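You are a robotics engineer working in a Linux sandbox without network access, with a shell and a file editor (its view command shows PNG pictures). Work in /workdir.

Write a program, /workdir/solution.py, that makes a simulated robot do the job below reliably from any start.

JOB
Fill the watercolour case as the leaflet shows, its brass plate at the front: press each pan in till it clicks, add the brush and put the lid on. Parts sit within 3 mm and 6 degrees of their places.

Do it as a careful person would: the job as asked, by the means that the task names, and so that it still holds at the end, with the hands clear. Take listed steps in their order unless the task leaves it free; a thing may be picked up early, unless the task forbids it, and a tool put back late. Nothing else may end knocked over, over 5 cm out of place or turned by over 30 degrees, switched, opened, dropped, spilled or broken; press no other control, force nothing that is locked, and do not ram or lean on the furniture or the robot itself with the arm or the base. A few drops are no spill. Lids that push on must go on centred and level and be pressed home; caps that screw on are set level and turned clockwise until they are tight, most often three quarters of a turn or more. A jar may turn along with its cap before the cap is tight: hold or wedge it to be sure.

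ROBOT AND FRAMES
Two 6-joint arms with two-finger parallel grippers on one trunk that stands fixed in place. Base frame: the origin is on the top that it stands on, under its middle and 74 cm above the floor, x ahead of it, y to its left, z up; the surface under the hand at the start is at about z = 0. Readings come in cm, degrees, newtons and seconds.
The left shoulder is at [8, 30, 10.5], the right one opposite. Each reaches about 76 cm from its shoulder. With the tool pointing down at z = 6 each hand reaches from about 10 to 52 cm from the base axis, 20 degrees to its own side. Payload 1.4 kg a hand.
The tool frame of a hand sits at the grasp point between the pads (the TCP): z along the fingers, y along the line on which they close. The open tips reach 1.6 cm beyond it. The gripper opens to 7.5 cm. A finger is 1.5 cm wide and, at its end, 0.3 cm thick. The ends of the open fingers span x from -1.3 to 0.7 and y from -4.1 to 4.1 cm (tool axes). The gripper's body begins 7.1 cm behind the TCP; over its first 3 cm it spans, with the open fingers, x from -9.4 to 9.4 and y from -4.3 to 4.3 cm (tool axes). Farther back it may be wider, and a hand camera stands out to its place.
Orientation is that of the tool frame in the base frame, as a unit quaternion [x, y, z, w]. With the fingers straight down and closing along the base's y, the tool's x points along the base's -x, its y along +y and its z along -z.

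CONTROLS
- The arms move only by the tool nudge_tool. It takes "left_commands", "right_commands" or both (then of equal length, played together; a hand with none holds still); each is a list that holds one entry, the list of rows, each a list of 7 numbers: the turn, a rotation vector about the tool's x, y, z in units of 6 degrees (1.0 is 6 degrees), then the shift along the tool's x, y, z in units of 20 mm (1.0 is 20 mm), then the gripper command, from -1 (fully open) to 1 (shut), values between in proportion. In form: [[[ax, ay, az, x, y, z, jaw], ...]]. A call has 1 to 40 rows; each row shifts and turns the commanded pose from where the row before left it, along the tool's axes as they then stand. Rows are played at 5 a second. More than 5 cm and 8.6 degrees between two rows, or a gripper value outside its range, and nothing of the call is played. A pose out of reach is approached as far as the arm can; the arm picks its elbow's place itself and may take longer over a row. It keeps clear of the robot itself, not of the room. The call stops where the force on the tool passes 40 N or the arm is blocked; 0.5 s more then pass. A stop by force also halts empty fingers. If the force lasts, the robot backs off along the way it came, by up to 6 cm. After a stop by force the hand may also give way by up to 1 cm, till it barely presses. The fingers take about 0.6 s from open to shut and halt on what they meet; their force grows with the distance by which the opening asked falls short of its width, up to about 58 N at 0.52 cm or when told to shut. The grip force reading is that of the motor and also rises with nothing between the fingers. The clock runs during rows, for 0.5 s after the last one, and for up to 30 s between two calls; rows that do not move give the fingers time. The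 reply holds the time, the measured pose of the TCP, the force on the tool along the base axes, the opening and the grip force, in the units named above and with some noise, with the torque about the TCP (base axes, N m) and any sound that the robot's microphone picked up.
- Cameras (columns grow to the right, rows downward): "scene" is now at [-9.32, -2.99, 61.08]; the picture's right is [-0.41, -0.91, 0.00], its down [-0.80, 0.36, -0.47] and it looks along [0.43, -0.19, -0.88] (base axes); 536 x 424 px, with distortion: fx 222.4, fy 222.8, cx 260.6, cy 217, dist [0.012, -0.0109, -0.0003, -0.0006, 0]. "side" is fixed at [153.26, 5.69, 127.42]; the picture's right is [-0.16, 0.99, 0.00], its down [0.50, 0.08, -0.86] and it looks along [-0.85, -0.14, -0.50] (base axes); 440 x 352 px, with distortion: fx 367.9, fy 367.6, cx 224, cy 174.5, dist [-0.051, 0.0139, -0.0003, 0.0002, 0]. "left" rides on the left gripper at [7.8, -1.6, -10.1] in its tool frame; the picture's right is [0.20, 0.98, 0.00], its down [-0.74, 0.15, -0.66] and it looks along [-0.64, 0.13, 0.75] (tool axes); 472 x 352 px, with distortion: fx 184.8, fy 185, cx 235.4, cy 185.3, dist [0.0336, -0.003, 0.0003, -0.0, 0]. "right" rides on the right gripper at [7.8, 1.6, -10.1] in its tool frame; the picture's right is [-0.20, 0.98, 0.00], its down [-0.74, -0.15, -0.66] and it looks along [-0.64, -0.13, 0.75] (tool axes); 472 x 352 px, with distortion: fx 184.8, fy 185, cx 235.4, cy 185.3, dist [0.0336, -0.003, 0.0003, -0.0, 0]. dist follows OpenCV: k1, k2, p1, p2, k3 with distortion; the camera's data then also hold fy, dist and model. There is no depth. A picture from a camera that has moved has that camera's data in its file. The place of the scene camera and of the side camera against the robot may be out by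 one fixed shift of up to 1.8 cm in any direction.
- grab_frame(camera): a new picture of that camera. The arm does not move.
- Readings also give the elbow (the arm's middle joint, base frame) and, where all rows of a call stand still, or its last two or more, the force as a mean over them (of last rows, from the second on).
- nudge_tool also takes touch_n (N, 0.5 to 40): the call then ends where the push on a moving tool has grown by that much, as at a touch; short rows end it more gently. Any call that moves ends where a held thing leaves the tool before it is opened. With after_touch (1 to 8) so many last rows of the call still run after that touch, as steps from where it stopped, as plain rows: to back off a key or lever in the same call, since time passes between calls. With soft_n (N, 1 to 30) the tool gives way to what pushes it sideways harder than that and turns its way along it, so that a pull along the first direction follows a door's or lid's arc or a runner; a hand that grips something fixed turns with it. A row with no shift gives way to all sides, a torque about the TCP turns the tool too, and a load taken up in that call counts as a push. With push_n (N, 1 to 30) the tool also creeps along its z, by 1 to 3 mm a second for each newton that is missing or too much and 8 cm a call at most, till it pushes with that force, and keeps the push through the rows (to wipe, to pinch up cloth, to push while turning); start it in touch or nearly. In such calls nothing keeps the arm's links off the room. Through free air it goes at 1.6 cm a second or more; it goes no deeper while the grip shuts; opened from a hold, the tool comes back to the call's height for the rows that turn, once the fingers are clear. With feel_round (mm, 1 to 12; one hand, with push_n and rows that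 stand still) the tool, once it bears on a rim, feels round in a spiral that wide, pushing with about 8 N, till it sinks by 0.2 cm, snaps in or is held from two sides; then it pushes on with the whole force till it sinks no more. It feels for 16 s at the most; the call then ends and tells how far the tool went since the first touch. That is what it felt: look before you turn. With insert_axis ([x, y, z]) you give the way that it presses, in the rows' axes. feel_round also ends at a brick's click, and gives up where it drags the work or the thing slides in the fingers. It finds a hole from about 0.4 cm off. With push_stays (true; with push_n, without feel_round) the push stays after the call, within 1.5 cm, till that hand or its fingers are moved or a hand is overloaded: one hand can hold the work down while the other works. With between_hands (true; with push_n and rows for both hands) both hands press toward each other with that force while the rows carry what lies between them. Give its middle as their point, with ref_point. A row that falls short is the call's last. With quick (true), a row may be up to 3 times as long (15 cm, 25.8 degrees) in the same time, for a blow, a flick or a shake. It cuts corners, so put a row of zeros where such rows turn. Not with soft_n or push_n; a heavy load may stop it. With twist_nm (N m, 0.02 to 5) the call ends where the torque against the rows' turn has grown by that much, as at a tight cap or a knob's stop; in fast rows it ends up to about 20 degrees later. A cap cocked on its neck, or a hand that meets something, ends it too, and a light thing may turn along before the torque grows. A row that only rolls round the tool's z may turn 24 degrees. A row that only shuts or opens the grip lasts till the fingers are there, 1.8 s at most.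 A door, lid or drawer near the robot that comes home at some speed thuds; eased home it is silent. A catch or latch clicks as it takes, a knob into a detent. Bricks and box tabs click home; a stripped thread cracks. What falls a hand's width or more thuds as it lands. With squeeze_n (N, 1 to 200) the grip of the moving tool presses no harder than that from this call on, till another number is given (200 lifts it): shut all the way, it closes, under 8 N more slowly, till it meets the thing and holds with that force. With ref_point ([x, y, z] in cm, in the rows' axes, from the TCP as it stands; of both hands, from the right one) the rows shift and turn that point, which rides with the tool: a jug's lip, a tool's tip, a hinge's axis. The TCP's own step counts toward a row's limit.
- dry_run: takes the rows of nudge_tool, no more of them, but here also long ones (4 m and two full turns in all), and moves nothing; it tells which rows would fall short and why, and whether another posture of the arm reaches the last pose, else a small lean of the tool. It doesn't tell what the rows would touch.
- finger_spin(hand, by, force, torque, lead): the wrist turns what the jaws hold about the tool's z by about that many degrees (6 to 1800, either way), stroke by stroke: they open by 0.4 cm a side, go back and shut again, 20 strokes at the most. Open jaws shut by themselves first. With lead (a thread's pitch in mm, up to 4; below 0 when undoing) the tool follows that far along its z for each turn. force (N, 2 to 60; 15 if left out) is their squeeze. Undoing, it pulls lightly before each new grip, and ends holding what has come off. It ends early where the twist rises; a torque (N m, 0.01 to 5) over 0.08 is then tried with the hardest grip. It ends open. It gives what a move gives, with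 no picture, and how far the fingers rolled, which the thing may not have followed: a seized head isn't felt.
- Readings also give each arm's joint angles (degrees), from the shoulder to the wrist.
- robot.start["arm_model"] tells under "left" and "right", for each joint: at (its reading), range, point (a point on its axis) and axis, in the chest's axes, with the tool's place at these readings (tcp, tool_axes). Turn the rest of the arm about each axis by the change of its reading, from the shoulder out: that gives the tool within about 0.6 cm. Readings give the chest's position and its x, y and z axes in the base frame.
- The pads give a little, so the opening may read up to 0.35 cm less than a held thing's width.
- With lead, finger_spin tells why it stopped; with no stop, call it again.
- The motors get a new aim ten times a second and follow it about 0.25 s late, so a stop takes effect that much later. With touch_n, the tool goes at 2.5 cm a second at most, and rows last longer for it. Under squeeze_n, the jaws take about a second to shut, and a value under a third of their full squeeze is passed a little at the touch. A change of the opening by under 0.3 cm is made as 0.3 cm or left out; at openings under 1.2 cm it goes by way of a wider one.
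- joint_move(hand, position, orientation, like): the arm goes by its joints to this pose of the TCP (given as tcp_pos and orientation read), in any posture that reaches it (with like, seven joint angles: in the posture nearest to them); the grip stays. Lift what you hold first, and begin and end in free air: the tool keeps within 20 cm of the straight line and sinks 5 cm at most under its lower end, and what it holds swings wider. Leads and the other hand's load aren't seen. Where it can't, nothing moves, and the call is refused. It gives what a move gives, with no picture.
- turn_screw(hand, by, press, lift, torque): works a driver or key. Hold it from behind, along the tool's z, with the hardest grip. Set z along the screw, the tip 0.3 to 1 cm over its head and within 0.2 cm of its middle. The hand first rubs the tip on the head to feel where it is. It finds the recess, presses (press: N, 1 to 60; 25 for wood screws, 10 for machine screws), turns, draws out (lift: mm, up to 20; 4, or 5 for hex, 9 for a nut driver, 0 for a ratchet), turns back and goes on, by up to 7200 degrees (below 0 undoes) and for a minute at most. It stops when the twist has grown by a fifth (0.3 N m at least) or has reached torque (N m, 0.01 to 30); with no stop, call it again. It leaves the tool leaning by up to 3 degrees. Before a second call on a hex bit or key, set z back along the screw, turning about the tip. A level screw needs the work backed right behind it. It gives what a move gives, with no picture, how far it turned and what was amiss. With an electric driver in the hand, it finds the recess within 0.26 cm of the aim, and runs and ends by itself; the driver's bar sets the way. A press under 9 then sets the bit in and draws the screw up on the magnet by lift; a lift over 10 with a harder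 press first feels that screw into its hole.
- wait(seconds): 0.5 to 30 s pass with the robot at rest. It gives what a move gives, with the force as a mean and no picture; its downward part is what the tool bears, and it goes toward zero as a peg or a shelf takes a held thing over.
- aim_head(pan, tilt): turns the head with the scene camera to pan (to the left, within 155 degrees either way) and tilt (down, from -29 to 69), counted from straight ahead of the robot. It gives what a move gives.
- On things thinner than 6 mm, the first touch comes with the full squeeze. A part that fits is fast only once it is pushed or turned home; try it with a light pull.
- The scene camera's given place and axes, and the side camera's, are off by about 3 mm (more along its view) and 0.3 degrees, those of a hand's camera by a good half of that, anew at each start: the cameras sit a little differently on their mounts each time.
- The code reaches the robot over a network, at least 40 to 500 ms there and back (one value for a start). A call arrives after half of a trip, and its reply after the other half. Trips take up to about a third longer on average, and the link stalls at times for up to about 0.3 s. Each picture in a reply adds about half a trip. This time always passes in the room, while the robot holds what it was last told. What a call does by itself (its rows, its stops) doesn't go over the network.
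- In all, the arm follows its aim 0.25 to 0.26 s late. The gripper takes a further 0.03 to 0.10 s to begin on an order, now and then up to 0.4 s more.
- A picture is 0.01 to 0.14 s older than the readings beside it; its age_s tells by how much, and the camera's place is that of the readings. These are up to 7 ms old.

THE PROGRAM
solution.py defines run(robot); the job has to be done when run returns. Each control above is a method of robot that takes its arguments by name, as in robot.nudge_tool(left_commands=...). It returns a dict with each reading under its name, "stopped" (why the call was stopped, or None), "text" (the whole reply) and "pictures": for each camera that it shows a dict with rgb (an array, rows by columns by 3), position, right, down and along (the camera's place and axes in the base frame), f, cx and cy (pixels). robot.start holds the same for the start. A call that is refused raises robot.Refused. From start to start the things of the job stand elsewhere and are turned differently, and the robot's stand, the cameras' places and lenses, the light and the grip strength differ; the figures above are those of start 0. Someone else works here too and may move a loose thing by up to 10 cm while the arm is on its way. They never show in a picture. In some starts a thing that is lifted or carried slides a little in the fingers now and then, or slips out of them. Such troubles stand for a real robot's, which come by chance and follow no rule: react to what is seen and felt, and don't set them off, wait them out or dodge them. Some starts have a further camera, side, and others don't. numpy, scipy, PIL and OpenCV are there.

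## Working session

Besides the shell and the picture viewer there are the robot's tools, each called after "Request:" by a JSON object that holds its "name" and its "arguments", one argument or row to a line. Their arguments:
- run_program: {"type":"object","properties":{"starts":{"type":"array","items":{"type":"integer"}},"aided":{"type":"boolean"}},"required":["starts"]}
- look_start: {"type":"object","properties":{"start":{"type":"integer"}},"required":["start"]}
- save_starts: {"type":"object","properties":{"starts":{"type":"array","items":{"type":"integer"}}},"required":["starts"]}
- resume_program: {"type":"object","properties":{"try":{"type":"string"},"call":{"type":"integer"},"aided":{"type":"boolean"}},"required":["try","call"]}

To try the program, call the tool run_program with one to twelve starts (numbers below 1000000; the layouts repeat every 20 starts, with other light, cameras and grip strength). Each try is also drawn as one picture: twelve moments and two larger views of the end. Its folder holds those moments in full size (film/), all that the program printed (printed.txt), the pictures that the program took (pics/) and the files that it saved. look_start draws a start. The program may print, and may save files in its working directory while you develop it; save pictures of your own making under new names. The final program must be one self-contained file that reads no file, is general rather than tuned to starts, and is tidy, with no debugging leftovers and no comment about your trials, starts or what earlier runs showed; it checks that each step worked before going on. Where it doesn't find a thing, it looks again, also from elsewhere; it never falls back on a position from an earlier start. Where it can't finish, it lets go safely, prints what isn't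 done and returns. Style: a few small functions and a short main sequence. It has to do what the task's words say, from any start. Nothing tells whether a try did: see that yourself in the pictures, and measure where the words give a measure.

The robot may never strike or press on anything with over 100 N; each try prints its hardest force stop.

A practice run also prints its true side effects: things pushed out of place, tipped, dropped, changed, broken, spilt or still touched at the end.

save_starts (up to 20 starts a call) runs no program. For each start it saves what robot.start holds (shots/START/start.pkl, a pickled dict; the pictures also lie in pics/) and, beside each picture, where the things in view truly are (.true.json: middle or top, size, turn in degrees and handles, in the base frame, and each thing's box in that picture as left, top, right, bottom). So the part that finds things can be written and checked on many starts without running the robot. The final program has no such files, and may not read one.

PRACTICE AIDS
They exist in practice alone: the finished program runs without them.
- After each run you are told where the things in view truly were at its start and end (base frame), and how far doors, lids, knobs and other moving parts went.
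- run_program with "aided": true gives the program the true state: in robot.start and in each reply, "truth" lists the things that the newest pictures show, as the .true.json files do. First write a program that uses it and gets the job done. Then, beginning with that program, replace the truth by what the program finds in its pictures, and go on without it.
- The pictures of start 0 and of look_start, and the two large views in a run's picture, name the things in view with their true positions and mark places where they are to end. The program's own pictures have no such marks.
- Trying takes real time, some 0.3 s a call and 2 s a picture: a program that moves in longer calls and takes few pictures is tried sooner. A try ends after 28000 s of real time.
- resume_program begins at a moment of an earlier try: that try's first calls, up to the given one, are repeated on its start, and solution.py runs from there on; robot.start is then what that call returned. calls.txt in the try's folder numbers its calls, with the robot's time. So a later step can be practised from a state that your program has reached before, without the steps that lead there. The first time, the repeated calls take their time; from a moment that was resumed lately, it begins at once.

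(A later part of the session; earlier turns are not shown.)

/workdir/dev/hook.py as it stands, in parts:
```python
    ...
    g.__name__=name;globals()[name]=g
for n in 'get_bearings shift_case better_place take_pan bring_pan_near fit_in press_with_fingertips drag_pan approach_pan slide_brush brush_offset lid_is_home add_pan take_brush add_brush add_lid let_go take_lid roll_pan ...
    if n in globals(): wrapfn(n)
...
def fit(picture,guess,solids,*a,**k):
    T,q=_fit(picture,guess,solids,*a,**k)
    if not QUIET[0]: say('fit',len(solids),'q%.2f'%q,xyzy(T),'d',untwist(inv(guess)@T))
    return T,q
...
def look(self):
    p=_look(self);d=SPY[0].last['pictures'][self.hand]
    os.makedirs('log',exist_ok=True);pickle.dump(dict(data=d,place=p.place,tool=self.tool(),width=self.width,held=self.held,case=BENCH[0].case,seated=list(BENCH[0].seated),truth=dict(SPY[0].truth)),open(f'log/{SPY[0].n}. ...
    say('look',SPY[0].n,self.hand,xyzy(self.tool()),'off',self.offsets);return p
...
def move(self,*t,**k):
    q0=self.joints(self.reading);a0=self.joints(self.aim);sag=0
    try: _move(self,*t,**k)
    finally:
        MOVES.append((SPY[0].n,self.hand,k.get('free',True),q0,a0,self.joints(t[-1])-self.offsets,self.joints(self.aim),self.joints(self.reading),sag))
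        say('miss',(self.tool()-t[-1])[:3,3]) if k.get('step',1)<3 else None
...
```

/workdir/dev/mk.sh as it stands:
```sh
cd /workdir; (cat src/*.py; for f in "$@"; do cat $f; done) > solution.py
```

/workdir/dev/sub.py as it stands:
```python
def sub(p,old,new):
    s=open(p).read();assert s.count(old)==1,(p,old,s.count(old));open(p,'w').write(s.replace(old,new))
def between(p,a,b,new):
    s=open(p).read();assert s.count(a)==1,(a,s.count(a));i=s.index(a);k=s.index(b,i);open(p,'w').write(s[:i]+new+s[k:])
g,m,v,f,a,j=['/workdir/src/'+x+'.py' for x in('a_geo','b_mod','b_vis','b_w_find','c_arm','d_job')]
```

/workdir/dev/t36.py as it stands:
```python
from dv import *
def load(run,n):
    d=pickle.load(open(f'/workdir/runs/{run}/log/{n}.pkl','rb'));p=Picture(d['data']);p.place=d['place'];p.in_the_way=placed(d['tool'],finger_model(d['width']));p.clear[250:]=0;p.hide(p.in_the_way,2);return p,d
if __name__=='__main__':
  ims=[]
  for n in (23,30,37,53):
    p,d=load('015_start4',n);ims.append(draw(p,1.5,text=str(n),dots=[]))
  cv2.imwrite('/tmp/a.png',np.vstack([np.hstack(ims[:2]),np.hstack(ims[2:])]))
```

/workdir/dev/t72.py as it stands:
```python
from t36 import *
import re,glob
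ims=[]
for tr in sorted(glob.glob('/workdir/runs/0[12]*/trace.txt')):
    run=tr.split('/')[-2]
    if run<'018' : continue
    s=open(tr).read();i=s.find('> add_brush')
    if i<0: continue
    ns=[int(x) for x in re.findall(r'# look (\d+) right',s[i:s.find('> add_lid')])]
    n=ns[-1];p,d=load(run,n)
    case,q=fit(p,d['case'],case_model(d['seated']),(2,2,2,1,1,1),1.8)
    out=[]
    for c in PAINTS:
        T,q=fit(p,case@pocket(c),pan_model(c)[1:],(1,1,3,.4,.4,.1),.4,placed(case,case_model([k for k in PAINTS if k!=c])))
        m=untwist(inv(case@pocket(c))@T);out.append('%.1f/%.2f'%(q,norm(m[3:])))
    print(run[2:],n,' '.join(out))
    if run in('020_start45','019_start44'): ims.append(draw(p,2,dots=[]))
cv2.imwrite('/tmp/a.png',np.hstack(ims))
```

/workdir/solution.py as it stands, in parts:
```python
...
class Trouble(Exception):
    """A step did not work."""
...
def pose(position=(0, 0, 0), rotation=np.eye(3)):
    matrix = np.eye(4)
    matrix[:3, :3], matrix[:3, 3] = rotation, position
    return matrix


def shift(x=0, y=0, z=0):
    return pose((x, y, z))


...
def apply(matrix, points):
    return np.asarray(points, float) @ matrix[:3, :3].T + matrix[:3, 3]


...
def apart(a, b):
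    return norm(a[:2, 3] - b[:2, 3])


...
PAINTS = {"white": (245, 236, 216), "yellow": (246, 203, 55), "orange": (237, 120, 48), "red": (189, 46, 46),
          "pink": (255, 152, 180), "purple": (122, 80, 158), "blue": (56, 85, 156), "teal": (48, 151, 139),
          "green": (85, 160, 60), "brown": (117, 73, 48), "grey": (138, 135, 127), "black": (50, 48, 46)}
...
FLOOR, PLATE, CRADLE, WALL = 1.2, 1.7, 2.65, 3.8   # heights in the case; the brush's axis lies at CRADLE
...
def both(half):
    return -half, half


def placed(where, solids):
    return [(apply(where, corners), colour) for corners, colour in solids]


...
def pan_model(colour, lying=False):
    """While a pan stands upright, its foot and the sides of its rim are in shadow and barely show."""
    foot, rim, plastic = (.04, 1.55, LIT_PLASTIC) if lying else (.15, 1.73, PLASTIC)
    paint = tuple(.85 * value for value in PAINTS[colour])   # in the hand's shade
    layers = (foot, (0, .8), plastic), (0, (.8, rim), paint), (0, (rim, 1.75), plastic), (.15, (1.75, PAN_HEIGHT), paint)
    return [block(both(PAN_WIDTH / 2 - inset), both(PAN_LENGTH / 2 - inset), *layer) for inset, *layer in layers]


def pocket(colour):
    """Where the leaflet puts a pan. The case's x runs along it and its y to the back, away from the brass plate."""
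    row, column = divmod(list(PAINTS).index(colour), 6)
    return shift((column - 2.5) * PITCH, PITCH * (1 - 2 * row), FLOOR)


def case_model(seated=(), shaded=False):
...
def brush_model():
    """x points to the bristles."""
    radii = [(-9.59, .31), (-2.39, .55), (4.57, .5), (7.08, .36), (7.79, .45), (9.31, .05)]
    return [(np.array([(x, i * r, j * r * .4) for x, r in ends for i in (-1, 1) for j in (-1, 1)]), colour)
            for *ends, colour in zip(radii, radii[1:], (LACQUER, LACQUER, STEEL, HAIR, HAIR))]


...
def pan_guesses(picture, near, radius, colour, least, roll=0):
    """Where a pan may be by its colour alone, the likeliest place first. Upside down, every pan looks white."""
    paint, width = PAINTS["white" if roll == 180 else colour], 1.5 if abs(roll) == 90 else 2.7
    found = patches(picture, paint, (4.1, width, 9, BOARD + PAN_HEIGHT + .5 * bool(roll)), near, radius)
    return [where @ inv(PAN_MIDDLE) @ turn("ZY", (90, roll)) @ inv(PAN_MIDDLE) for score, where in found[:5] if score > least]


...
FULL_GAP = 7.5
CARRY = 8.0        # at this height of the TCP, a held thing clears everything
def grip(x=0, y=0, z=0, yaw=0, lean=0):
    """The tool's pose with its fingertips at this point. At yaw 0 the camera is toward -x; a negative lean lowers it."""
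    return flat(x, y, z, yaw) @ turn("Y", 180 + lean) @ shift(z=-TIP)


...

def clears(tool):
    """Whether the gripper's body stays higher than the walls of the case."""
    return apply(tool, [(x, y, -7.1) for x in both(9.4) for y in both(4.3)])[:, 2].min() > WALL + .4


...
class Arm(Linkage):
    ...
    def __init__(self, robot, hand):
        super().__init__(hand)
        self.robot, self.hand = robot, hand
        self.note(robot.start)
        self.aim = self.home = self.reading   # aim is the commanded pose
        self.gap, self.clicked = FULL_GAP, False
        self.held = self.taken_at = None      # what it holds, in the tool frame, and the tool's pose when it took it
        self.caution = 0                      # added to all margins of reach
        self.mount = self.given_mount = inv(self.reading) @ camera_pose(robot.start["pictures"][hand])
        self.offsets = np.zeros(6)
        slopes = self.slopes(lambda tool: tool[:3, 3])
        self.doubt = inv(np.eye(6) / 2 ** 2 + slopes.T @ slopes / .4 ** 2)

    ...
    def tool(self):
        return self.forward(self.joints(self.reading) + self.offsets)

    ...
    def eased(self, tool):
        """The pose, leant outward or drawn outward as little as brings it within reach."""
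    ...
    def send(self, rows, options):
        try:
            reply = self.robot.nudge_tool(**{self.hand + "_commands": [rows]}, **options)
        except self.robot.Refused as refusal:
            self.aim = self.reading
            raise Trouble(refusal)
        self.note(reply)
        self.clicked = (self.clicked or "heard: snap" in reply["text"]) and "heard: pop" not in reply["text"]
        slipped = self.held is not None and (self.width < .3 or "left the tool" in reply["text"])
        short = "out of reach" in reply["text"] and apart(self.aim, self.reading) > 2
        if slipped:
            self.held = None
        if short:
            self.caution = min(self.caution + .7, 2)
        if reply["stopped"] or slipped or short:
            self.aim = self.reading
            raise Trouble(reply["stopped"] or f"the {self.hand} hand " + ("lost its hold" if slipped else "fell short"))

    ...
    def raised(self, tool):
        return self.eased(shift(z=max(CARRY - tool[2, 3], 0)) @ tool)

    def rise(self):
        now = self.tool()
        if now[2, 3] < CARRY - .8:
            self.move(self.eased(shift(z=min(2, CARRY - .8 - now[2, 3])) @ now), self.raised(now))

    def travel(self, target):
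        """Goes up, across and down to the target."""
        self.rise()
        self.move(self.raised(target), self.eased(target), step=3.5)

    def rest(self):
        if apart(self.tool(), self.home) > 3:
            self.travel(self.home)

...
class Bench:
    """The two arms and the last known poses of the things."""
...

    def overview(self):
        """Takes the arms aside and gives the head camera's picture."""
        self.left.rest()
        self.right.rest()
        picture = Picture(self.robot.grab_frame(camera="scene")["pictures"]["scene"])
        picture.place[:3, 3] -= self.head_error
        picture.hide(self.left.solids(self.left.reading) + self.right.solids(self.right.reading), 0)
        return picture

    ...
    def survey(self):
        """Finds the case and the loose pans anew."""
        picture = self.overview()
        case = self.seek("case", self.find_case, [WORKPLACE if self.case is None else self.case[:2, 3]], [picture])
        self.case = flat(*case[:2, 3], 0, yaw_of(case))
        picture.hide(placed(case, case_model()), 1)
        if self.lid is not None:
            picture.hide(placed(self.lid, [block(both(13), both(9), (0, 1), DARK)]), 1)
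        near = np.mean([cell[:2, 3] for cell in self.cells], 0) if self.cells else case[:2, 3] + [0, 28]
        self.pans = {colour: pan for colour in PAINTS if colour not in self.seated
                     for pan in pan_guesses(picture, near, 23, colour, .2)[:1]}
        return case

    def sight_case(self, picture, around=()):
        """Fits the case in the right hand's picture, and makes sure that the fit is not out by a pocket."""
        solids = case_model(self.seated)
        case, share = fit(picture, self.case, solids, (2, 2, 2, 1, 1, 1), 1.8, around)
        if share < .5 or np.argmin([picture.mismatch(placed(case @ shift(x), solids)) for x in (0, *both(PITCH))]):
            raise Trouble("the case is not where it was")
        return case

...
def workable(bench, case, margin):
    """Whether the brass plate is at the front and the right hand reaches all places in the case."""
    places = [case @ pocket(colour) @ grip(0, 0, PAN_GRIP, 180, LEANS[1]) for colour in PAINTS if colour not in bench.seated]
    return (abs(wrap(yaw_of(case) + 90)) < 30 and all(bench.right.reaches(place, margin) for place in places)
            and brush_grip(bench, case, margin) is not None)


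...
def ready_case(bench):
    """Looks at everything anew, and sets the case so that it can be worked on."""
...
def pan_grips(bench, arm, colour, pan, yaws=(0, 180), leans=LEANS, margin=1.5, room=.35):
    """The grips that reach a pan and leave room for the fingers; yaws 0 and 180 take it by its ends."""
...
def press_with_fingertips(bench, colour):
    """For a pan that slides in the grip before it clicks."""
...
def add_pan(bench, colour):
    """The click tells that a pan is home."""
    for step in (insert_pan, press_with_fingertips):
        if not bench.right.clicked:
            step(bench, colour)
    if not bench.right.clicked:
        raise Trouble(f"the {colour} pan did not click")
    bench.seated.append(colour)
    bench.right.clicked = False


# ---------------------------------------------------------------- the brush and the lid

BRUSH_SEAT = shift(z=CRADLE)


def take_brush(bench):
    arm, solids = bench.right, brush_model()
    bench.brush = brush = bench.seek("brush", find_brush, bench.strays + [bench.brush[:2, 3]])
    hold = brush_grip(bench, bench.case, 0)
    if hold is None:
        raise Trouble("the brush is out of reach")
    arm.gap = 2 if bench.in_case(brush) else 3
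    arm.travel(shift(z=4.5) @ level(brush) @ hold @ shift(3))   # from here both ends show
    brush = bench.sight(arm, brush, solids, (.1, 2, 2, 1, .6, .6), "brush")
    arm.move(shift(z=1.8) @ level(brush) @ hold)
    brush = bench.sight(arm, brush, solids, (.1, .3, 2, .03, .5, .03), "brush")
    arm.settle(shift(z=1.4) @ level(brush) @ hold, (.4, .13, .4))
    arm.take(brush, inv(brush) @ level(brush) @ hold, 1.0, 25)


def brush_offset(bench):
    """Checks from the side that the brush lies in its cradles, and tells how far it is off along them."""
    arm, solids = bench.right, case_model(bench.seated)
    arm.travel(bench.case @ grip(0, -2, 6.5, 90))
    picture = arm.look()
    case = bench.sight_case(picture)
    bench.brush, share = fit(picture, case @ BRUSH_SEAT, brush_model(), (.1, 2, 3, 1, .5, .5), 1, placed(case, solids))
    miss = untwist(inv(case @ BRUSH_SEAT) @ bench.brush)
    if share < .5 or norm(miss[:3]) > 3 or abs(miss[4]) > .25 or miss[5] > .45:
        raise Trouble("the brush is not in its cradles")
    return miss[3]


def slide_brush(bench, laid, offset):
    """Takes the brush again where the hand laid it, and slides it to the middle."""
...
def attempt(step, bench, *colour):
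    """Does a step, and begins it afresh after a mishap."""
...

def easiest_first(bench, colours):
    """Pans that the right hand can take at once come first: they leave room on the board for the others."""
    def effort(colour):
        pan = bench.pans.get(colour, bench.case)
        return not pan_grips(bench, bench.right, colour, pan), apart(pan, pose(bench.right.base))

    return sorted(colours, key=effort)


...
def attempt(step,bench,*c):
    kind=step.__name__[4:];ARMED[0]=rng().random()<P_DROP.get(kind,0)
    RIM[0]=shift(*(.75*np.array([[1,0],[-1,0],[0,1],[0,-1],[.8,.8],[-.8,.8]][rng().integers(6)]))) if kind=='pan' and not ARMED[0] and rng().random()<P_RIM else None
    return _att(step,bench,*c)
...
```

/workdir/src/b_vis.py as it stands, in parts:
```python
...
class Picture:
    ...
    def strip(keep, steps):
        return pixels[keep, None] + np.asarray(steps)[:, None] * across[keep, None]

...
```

```bash
cd /workdir && cp -r src /tmp/src_v4 && cd dev && cat > e1.py <<'EOF'
from sub import *
sub(a,'''def clears(tool):
    """Whether the gripper's body stays higher than the walls of the case."""
    return apply(tool, [(x, y, -7.1) for x in both(9.4) for y in both(4.3)])[:, 2].min() > WALL + .4
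''','''def body_height(tool):
    return apply(tool, [(x, y, -7.1) for x in both(9.4) for y in both(4.3)])[:, 2].min()


def clears(tool):
    """Whether the gripper's body stays higher than the walls of the case."""
    return body_height(tool) > WALL + .4


def too_low_by(tool):
    """How far the tool has to rise before it may travel."""
    return max(CARRY - tool[2, 3], CARRY - 2 - body_height(tool), 0)
''')
sub(a,'''        return self.eased(shift(z=max(CARRY - tool[2, 3], 0)) @ tool)''','''        return self.eased(shift(z=too_low_by(tool)) @ tool)''')
sub(a,'''        if now[2, 3] < CARRY - .8:
            self.move(self.eased(shift(z=min(2, CARRY - .8 - now[2, 3])) @ now), self.raised(now))''','''        if too_low_by(now) > .8:
            self.move(self.eased(shift(z=min(2, too_low_by(now) - .8)) @ now), self.raised(now))''')
sub(a,'''        self.gap, self.clicked = FULL_GAP, False
''','''        self.gap = FULL_GAP
        self.clicked = self.popped = False    # whether a pan was heard going home, or coming loose
''')
sub(a,'''        self.clicked = (self.clicked or "heard: snap" in reply["text"]) and "heard: pop" not in reply["text"]
''','''        self.clicked |= "heard: snap" in reply["text"]
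        if "heard: pop" in reply["text"]:
            self.clicked, self.popped = False, True
''')
sub(j,'''    bench.seated.append(colour)
    bench.right.clicked = False

''','''    bench.seated.append(colour)
    bench.right.clicked = False


def view_case(bench):
    """A picture of the whole case from its front, and the case's pose in it."""
    bench.right.travel(bench.case @ grip(0, -2, 6.5, 90))
    picture = bench.right.look()
    return picture, bench.sight_case(picture)


def in_pocket(bench, picture, case, colour):
    seat, others = case @ pocket(colour), case_model([other for other in bench.seated if other != colour])
    pan, share = fit(picture, seat, pan_model(colour)[1:], (1, 1, 3, .4, .4, .1), .4, placed(case, others))
    return share > .25 and apart(pan, seat) < .35


def review_pans(bench):
    """After a pop: presses the pans that lie in their pockets again, and counts the others as loose."""
    if bench.left.popped or bench.right.popped:
        ready_case(bench)
        picture, case = view_case(bench)
        bench.seated = [colour for colour in bench.seated if in_pocket(bench, picture, case, colour)]
        for colour in bench.seated:
            press_with_fingertips(bench, colour)
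            bench.right.clicked = False
        bench.left.popped = bench.right.popped = False


def next_pan(bench):
    """The leaflet adds three pans in each step. Those that the right hand can take at once leave room for the others."""
    def order(colour):
        pan = bench.pans.get(colour, bench.case)
        return list(PAINTS).index(colour) // 3, not pan_grips(bench, bench.right, colour, pan), apart(pan, pose(bench.right.base))

    return min(bench.missing(), key=order)

''')
sub(j,'''    arm, solids = bench.right, case_model(bench.seated)
    arm.travel(bench.case @ grip(0, -2, 6.5, 90))
    picture = arm.look()
    case = bench.sight_case(picture)
    bench.brush, share = fit(picture, case @ BRUSH_SEAT, brush_model(), (.1, 2, 3, 1, .5, .5), 1, placed(case, solids))
''','''    picture, case = view_case(bench)
    around = placed(case, case_model(bench.seated))
    bench.brush, share = fit(picture, case @ BRUSH_SEAT, brush_model(), (.1, 2, 3, 1, .5, .5), 1, around)
''')
sub(j,'''    def overview(self):''','''    def missing(self):
        return [colour for colour in PAINTS if colour not in self.seated]

    def overview(self):''')
sub(j,'''        self.pans = {colour: pan for colour in PAINTS if colour not in self.seated
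                     for pan in pan_guesses(picture, near, 23, colour, .2)[:1]}''','''        self.pans = {colour: pan for colour in self.missing() for pan in pan_guesses(picture, near, 23, colour, .2)[:1]}''')
sub(j,'''LEANS[1]) for colour in PAINTS if colour not in bench.seated]''','''LEANS[1]) for colour in bench.missing()]''')
s=open(j).read();i=s.index('def easiest_first');open(j,'w').write(s[:i]+'''def add_pans(bench):
    for _ in range(len(PAINTS) + 4):
        attempt(add_pan, bench, next_pan(bench))
        attempt(review_pans, bench)
        if not bench.missing():
            return
    raise Trouble("pans keep coming loose")


def run(robot):
    bench, parts_left = Bench(robot), ["the brush", "the lid"]
    try:
        attempt(get_bearings, bench)
        add_pans(bench)
        attempt(add_brush, bench)
        parts_left.remove("the brush")
        attempt(add_lid, bench)
        print("Done: the pans are clicked in, the brush is in and the lid is on.")
    except Trouble as trouble:
        parts_left = [f"the {colour} pan" for colour in bench.missing()] + parts_left
        print(f"Not done: {', '.join(parts_left)}, because {trouble}.")
    for arm in (bench.left, bench.right):
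        with suppress(Trouble):
            arm.rest()
''')
EOF
python e1.py && cd .. && sh dev/mk.sh && cd dev && python t72.py | tail -14 | cut -c1-170; cd ..; sed -i "s/let_go take_lid roll_pan/let_go take_lid view_case/" dev/hook.py; sh dev/mk.sh dev/hook.py; python -c "import ast;ast.parse(open('solution.py').read())"
```

```text
9_start50 501 0.6/0.58 0.8/0.02 0.7/0.04 0.8/0.02 0.7/0.07 0.9/0.06 0.9/0.04 0.8/0.10 0.9/0.11 0.7/0.05 0.8/0.03 0.7/0.03
9_start51 525 0.4/0.04 0.8/0.03 0.7/0.05 0.9/0.03 0.7/0.02 0.9/0.04 0.8/0.03 0.9/0.08 0.9/0.10 0.8/0.07 0.7/0.04 0.7/0.05
9_start53 443 0.6/0.57 0.8/0.01 0.7/0.03 0.8/0.01 0.8/0.05 0.9/0.02 0.9/0.05 0.9/0.08 0.9/0.10 0.7/0.04 0.7/0.04 0.7/0.03
9_start56 462 0.6/0.57 0.8/0.03 0.7/0.03 0.8/0.01 0.8/0.06 0.9/0.02 0.9/0.04 0.9/0.08 0.9/0.10 0.7/0.05 0.8/0.05 0.7/0.04
0_start45 712 0.6/0.56 0.7/0.02 0.7/0.03 0.8/0.01 0.7/0.05 0.9/0.05 0.0/0.09 0.9/0.07 0.9/0.11 0.8/0.08 0.7/0.05 0.7/0.04
0_start53 728 0.4/0.01 0.8/0.02 0.8/0.03 0.8/0.01 0.8/0.04 0.9/0.02 0.9/0.04 0.9/0.09 0.9/0.09 0.8/0.04 0.7/0.04 0.7/0.03
2_start43 566 0.5/0.56 0.8/0.03 0.7/0.02 0.9/0.01 0.7/0.04 0.9/0.03 0.9/0.04 0.9/0.08 0.9/0.10 0.7/0.05 0.8/0.03 0.7/0.03
2_start44 853 0.6/0.60 0.7/0.02 0.7/0.04 0.8/0.03 0.7/0.10 0.8/0.07 0.8/0.04 0.8/0.08 0.8/0.10 0.5/0.04 0.7/0.02 0.7/0.02
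2_start48 752 0.4/0.04 0.8/0.02 0.7/0.04 0.8/0.02 0.7/0.07 0.9/0.04 0.9/0.06 0.9/0.08 0.9/0.11 0.7/0.06 0.7/0.04 0.7/0.04
2_start58 649 0.5/0.56 0.8/0.01 0.7/0.02 0.9/0.01 0.6/0.04 0.9/0.02 0.9/0.04 0.9/0.06 0.9/0.09 0.8/0.05 0.7/0.05 0.7/0.04
3_start46 666 0.4/0.07 0.8/0.02 0.7/0.04 0.8/0.01 0.8/0.07 0.9/0.05 0.8/0.04 0.8/0.09 0.9/0.07 0.7/0.06 0.8/0.03 0.7/0.03
3_start49 645 0.6/0.58 0.8/0.03 0.7/0.02 0.9/0.01 0.8/0.03 0.9/0.03 0.9/0.05 0.9/0.08 0.9/0.10 0.7/0.04 0.8/0.04 0.7/0.03
3_start54 555 0.6/0.59 0.3/0.46 0.1/0.31 0.9/0.02 0.8/0.07 0.9/0.05 0.8/0.04 0.9/0.09 0.9/0.11 0.7/0.07 0.7/0.04 0.7/0.03
3_start57 565 0.4/0.03 0.8/0.02 0.7/0.03 0.8/0.02 0.8/0.05 0.9/0.04 0.9/0.05 0.9/0.08 0.9/0.10 0.7/0.07 0.7/0.04 0.7/0.05
```

```bash
cd /workdir/dev && cat > t80.py <<'EOF'
from t36 import *
import re,glob
for tr in sorted(glob.glob('/workdir/runs/02*/trace.txt')):
    run=tr.split('/')[-2]
    s=open(tr).read();i=s.find('> add_brush')
    if i<0: continue
    ns=[int(x) for x in re.findall(r'# look (\d+) right',s[i:s.find('> add_lid')])]
    n0=[int(x) for x in re.findall(r'# look (\d+) right',s)][1]
    for n in (ns[-1],n0):
        p,d=load(run,n)
        case,q=fit(p,d['case'],case_model(d['seated']),(2,2,2,1,1,1),1.8)
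        out=[]
        for c in PAINTS:
            T,q=fit(p,case@pocket(c),pan_model(c)[1:],(.5,.5,1,.05,.05,.05),.1,placed(case,case_model([k for k in d['seated'] if k!=c])))
            out.append('%.2f'%q)
        print(run[2:],n,' '.join(out))
EOF
python t80.py
```

```text
0_start45 712 0.40 0.75 0.72 0.84 0.73 0.86 0.01 0.86 0.90 0.72 0.75 0.71
0_start45 6 0.20 0.08 0.15 0.21 0.32 0.46 0.04 0.00 0.00 0.67 0.70 0.96
0_start53 728 0.41 0.78 0.77 0.76 0.74 0.88 0.86 0.88 0.89 0.74 0.71 0.71
0_start53 6 0.29 0.10 0.18 0.36 0.28 0.16 0.02 0.00 0.00 0.32 0.37 0.42
2_start43 566 0.39 0.80 0.76 0.87 0.73 0.89 0.86 0.89 0.91 0.73 0.73 0.70
2_start43 6 0.34 0.14 0.27 0.20 0.34 0.52 0.04 0.00 0.00 0.21 0.63 0.52
2_start44 853 0.40 0.65 0.71 0.82 0.66 0.82 0.79 0.79 0.72 0.48 0.72 0.66
2_start44 6 0.00 0.04 0.14 0.15 0.19 0.07 0.14 0.00 0.01 0.22 0.55 0.12
2_start48 752 0.38 0.77 0.74 0.82 0.72 0.87 0.90 0.88 0.91 0.68 0.70 0.67
2_start48 6 0.00 0.00 0.13 0.15 0.02 0.06 0.06 0.00 0.01 0.23 0.56 0.30
2_start58 649 0.41 0.73 0.75 0.90 0.58 0.87 0.87 0.92 0.87 0.76 0.73 0.68
2_start58 6 0.32 0.07 0.14 0.16 0.30 0.44 0.06 0.00 0.01 0.27 0.63 0.69
3_start46 666 0.41 0.78 0.72 0.84 0.78 0.87 0.85 0.84 0.88 0.72 0.75 0.67
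3_start46 6 0.00 0.08 0.19 0.28 0.15 0.24 0.00 0.00 0.00 0.28 0.42 0.27
3_start49 645 0.39 0.77 0.77 0.86 0.76 0.88 0.88 0.89 0.89 0.72 0.75 0.69
3_start49 6 0.05 0.06 0.15 0.22 0.15 0.15 0.04 0.03 0.01 0.31 0.27 0.74
3_start54 555 0.39 0.42 0.00 0.85 0.80 0.89 0.85 0.82 0.87 0.65 0.73 0.67
3_start54 6 0.00 0.00 0.10 0.18 0.03 0.22 0.35 0.00 0.00 0.28 0.36 0.33
3_start57 565 0.40 0.76 0.75 0.83 0.75 0.87 0.86 0.88 0.85 0.72 0.72 0.67
3_start57 6 0.26 0.10 0.15 0.26 0.03 0.21 0.00 0.00 0.00 0.33 0.25 0.20
```

```bash
cd /workdir && python - <<'EOF'
import re,glob
for tr in sorted(glob.glob('runs/0[12]*/trace.txt')):
    if tr<'runs/017': continue
    s=open(tr).read()
    for m in re.finditer(r'> press_with_fingertips(.*?)truth press_with_fingertips ([^\n]*)',s,re.S):
        b=m.group(1);L=b.split('\n')
        k=[i for i,l in enumerate(L) if 'miss' in l]
        out=[]
        for i in k[-6:-1]:
            z=float(L[i].strip(' ]').split()[-1]);F=re.search(r'F\[.*?, .*?, (.*?)\]',L[i-1]);out.append('%.2f/%s%s'%(z,F and F.group(1),'*'*('snap' in L[i-1])))
        print(tr[6:16],' '.join(out),m.group(2)[m.group(2).find('rel'):][:60])
EOF
```

```text
18_start0/ -0.04/1.4 0.31/2.6 2.27/15.6* 0.14/3.2 rel (array([-9.51,  3.81,  2.2 ]), 0.0, 0)
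18_start10 -0.07/0.8 0.41/4.7 2.36/18.6* 0.17/5.7 rel (array([9.55, 3.88, 2.2 ]), 0.0, 0)
18_start10 0.07/1.3 0.40/5.6 2.34/17.9* 0.15/5.2 rel (array([1.94, 3.84, 2.2 ]), 0.0, 0)
18_start18 0.12/0.5 0.40/1.6 2.39/14.7 3.70/19.5* 0.15/3.2 rel (array([-9.55,  3.79,  2.2 ]), 0.0, 0)
19_start43 0.11/1.8 0.50/5.3 2.57/13.5 3.89/19.8 0.19/4.0 rel (array([-9.58,  4.25,  2.4 ]), 0.0, 8)
19_start44 -0.04/0.1 0.41/6.0 2.21/26.6* 0.29/4.7 rel (array([ 9.52, -3.7 ,  2.2 ]), 0.0, 0)
19_start44 0.20/1.3 0.40/8.0 2.21/24.9* 0.29/7.2 rel (array([ 1.91, -3.7 ,  2.2 ]), -1.0, 0)
19_start45 0.01/0.7 0.32/5.7 2.30/22.1* 0.12/3.1 rel (array([9.43, 3.87, 2.2 ]), 0.0, 0)
19_start45 0.08/1.0 0.33/4.0 2.32/20.2* 0.12/3.3 rel (array([5.63, 3.9 , 2.2 ]), 0.0, 0)
19_start45 0.02/1.6 0.30/4.7 2.30/19.2* 0.07/3.6 rel (array([1.83, 3.83, 2.2 ]), 0.0, 0)
19_start45 0.05/1.3 0.32/5.9 2.35/23.2* 0.12/3.3 rel (array([-5.73, -3.8 ,  2.2 ]), 0.0, 0)
19_start45 0.22/1.7 0.33/6.4 2.16/26.6* 0.26/6.4 rel (array([ 9.47, -3.74,  2.2 ]), 1.0, 0)
19_start45 -0.07/1.3 0.36/5.6 2.14/26.7* 0.28/5.3 rel (array([ 5.67, -3.7 ,  2.2 ]), 1.0, 0)
19_start47 -0.14/1.3 0.30/4.8 2.28/20.2 3.19/28.4* 0.57/7.7 rel (array([9.41, 3.92, 2.2 ]), -179.0, 0)
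19_start47 -0.13/0.3 0.31/4.8 2.30/20.9 3.23/28.9* 0.53/8.7 rel (array([1.85, 3.9 , 2.2 ]), 0.0, 0)
19_start48 -0.02/1.2 0.31/4.6 2.24/18.5* 0.13/6.6 rel (array([9.5, 3.9, 2.2]), 0.0, 0)
19_start49 0.06/2.1 0.35/5.1 2.31/21.9* 0.15/6.0 rel (array([9.54, 3.97, 2.2 ]), 0.0, 0)
19_start49 0.08/1.0 0.36/4.2 2.33/21.6* 0.15/5.9 rel (array([1.97, 3.91, 2.2 ]), 0.0, 0)
19_start51 -0.01/1.2 0.32/5.0 2.29/13.9* 0.11/5.0 rel (array([-9.53,  3.87,  2.2 ]), -1.0, 0)
19_start58 0.09/0.8 0.49/3.6 2.58/12.5 3.96/20.3 0.15/0.8 rel (array([-9.01,  3.86,  2.4 ]), 1.0, 13)
20_start45 0.09/2.1 0.55/5.6 2.65/23.1 3.54/28.2 0.43/7.6 rel (array([-1.9,  2.9,  2.5]), -1.0, 9)
20_start45 0.09/1.0 0.52/7.6 2.65/24.3 3.44/30.4 0.50/7.2 rel (array([9.5, 2.8, 2.5]), -1.0, 9)
20_start45 -0.04/1.0 0.32/4.3 2.31/21.7* 0.10/5.1 rel (array([5.7, 3.8, 2.2]), 0.0, 0)
20_start45 0.02/1.5 0.65/7.2 2.47/23.9 3.43/33.1 0.50/7.1 rel (array([-6.44, -3.21,  2.7 ]), -4.0, 0)
20_start45 -0.08/1.9 0.35/5.0 2.12/24.7* 0.31/6.1 rel (array([ 9.56, -3.63,  2.2 ]), 0.0, 0)
20_start45 0.01/1.7 0.34/8.3 2.13/26.2* 0.27/6.5 rel (array([ 1.96, -3.67,  2.2 ]), 0.0, 0)
20_start46 0.40/13.1 0.38/14.7 1.40/24.2 3.16/37.4 0.56/19.0 rel (array([5.5, 4.2, 3. ]), -86.0, 92)
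20_start46 0.42/12.3 0.39/15.5 1.49/22.7 3.10/33.9 0.58/17.0 rel (array([5.5, 4. , 3. ]), -90.0, 92)
20_start46 0.40/13.5 0.38/13.8 1.50/23.5 3.14/37.1 0.56/16.5 rel (array([5.5, 4. , 3. ]), -76.0, 90)
20_start46 0.40/13.1 0.38/13.0 1.48/22.7 3.10/36.3 0.57/17.5 rel (array([5.4, 3.9, 3. ]), -79.0, 90)
20_start46 0.43/14.6 0.42/15.3 1.44/25.2 3.09/35.7 0.59/16.8 rel (array([5.3, 3.9, 3. ]), -84.0, 90)
20_start46 0.11/2.6 1.26/12.2 3.26/26.5 0.27/7.3 rel (array([5.2, 3.9, 2.7]), 132.0, 90)
20_start46 0.26/0.8 1.30/13.8 3.25/25.3 4.17/33.9 0.64/7.6 rel (array([5.4, 3.8, 2.7]), 131.0, 90)
20_start46 0.20/4.8 1.33/13.5 3.28/27.5 0.33/6.6 rel (array([5.6, 3.8, 2.7]), 136.0, 90)
20_start53 0.21/1.2 0.30/6.3 2.28/18.9* 0.12/4.6 rel (array([-5.7,  3.9,  2.2]), -1.0, 0)
20_start53 0.31/4.1 2.38/17.0 3.53/24.6 4.51/27.3 0.40/4.5 rel (array([-9.7,  4. ,  2.5]), -1.0, 9)
20_start53 0.32/3.9 2.35/16.0 3.50/22.5 4.43/28.1 0.42/5.9 rel (array([-9.6,  4. ,  2.4]), -1.0, 8)
20_start53 0.19/1.3 0.28/3.4 2.26/18.2* 0.11/3.7 rel (array([-9.5,  3.9,  2.2]), 0.0, 0)
20_start53 0.07/1.2 0.57/8.5 2.38/27.1 0.38/7.8 rel (array([ 5.7, -2.5,  2.5]), -1.0, 10)
20_start58 0.63/5.3 2.69/14.1 1.65/11.0 2.81/17.7 0.09/2.6 rel (array([-2.87,  4.05,  2.7 ]), -2.0, 0)
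22_start43 0.52/6.0 2.60/18.3 3.74/24.5 4.47/30.8 0.67/8.5 rel (array([9.46, 2.92, 2.5 ]), 0.0, 9)
22_start43 0.09/1.3 0.32/4.4 2.33/16.7 3.44/22.6* 0.15/6.5 rel (array([5.65, 3.93, 2.2 ]), -180.0, 0)
22_start44 0.64/7.6 2.62/17.6 3.75/22.7 4.59/27.6 0.50/3.2 rel (array([-9.89,  4.22,  2.7 ]), 1.0, 15)
22_start44 0.68/4.2 2.61/17.1 3.72/22.6 4.63/27.1 0.44/3.7 rel (array([-10.18,   4.54,   2.7 ]), 0.0, 0)
22_start44 -0.12/0.7 0.68/7.4 2.83/22.8 3.61/30.1 0.55/7.5 rel (array([10.06,  2.78,  2.7 ]), -180.0, 0)
22_start44 0.04/0.8 0.37/4.6 2.39/20.4* 0.11/4.2 rel (array([9.52, 3.91, 2.2 ]), 179.0, 0)
22_start44 -0.05/0.7 0.40/5.5 2.39/20.8* 0.10/4.9 rel (array([5.71, 3.91, 2.2 ]), -1.0, 0)
22_start46 -0.06/0.9 0.72/8.4 2.83/22.8 3.60/29.4 0.58/7.3 rel (array([9.7, 2.6, 2.7]), 1.0, 0)
22_start46 0.05/1.1 0.78/6.9 2.87/23.9 3.62/29.2 0.57/7.5 rel (array([6.4, 3.1, 2.7]), 1.0, 0)
22_start46 -0.05/1.8 0.41/6.1 2.41/19.8 3.29/27.7* 0.41/5.1 rel (array([5.7, 3.9, 2.2]), 0.0, 0)
22_start48 0.02/1.8 0.27/3.7 2.24/19.0 3.38/26.0 0.24/5.1 rel (array([9.5, 3.9, 2.3]), 0.0, 0)
22_start58 -0.21/0.1 0.27/3.7 2.31/17.5 3.46/24.4* 0.10/4.6 rel (array([9.52, 3.86, 2.2 ]), 0.0, 0)
23_start46 0.63/3.3 2.66/16.3 3.79/20.9 4.71/26.8 0.48/4.2 rel (array([-9.5,  5.5,  2.5]), 0.0, 11)
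23_start49 0.25/1.8 0.31/2.7 2.28/19.4* 0.16/5.6 rel (array([-5.7 ,  3.94,  2.2 ]), 0.0, 0)
23_start49 0.05/2.4 0.32/5.3 2.29/22.8* 0.15/7.0 rel (array([9.54, 3.97, 2.2 ]), 0.0, 0)
23_start49 -0.09/0.4 0.62/6.6 2.72/23.0 3.44/30.4 0.60/7.6 rel (array([1.52, 2.84, 2.7 ]), 0.0, 0)
23_start49 0.18/1.4 0.34/5.5 2.29/22.5* 0.12/4.7 rel (array([1.97, 3.91, 2.2 ]), 0.0, 0)
23_start52 0.36/4.0 2.40/16.2 3.51/20.9 4.63/26.6 0.39/4.5 rel (array([-9.83,  3.94,  2.4 ]), -180.0, 168)
23_start52 0.42/0.6 2.31/13.9 3.42/20.4 4.54/21.8 0.37/3.0 rel (array([-9.52,  3.91,  2.2 ]), 0.0, 180)
23_start52 0.57/5.0 2.60/16.4 3.70/21.6 4.75/25.6 0.47/3.8 rel (array([-9.44,  4.02,  2.5 ]), -180.0, 180)
23_start52 0.30/2.6 2.32/14.7 3.41/17.8 4.54/25.0 0.39/5.3 rel (array([-9.54,  4.  ,  2.2 ]), 0.0, 180)
23_start52 0.28/3.2 2.31/16.0 3.40/21.7 4.56/26.5 0.34/8.0 rel (array([-9.42,  3.93,  2.2 ]), -180.0, 180)
23_start52 0.27/3.9 2.28/17.2 3.41/21.8 4.52/25.6 0.38/6.1 rel (array([-9.42,  3.93,  2.2 ]), -180.0, 180)
23_start54 -0.07/1.3 0.88/10.2 2.86/26.1 0.26/3.5 rel (array([-2.45,  3.14,  2.9 ]), -180.0, 20)
23_start57 0.01/0.4 0.67/6.0 2.74/22.4 3.64/28.3 0.42/6.1 rel (array([-1.3,  4.4,  2.7]), 0.0, 0)
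```

```bash
cd /workdir/dev && python - <<'EOF'
from sub import *
sub(j,'''    seat, others = case @ pocket(colour), case_model([other for other in bench.seated if other != colour])
    pan, share = fit(picture, seat, pan_model(colour)[1:], (1, 1, 3, .4, .4, .1), .4, placed(case, others))
    return share > .25 and apart(pan, seat) < .35
''','''    around = placed(case, case_model([other for other in bench.seated if other != colour]))
    return fit(picture, case @ pocket(colour), pan_model(colour)[1:], (.5, .5, 1, .05, .05, .05), .1, around)[1] > .3
''')
EOF
cd ..; sh dev/mk.sh dev/hook.py
```

```text
(no output)
```

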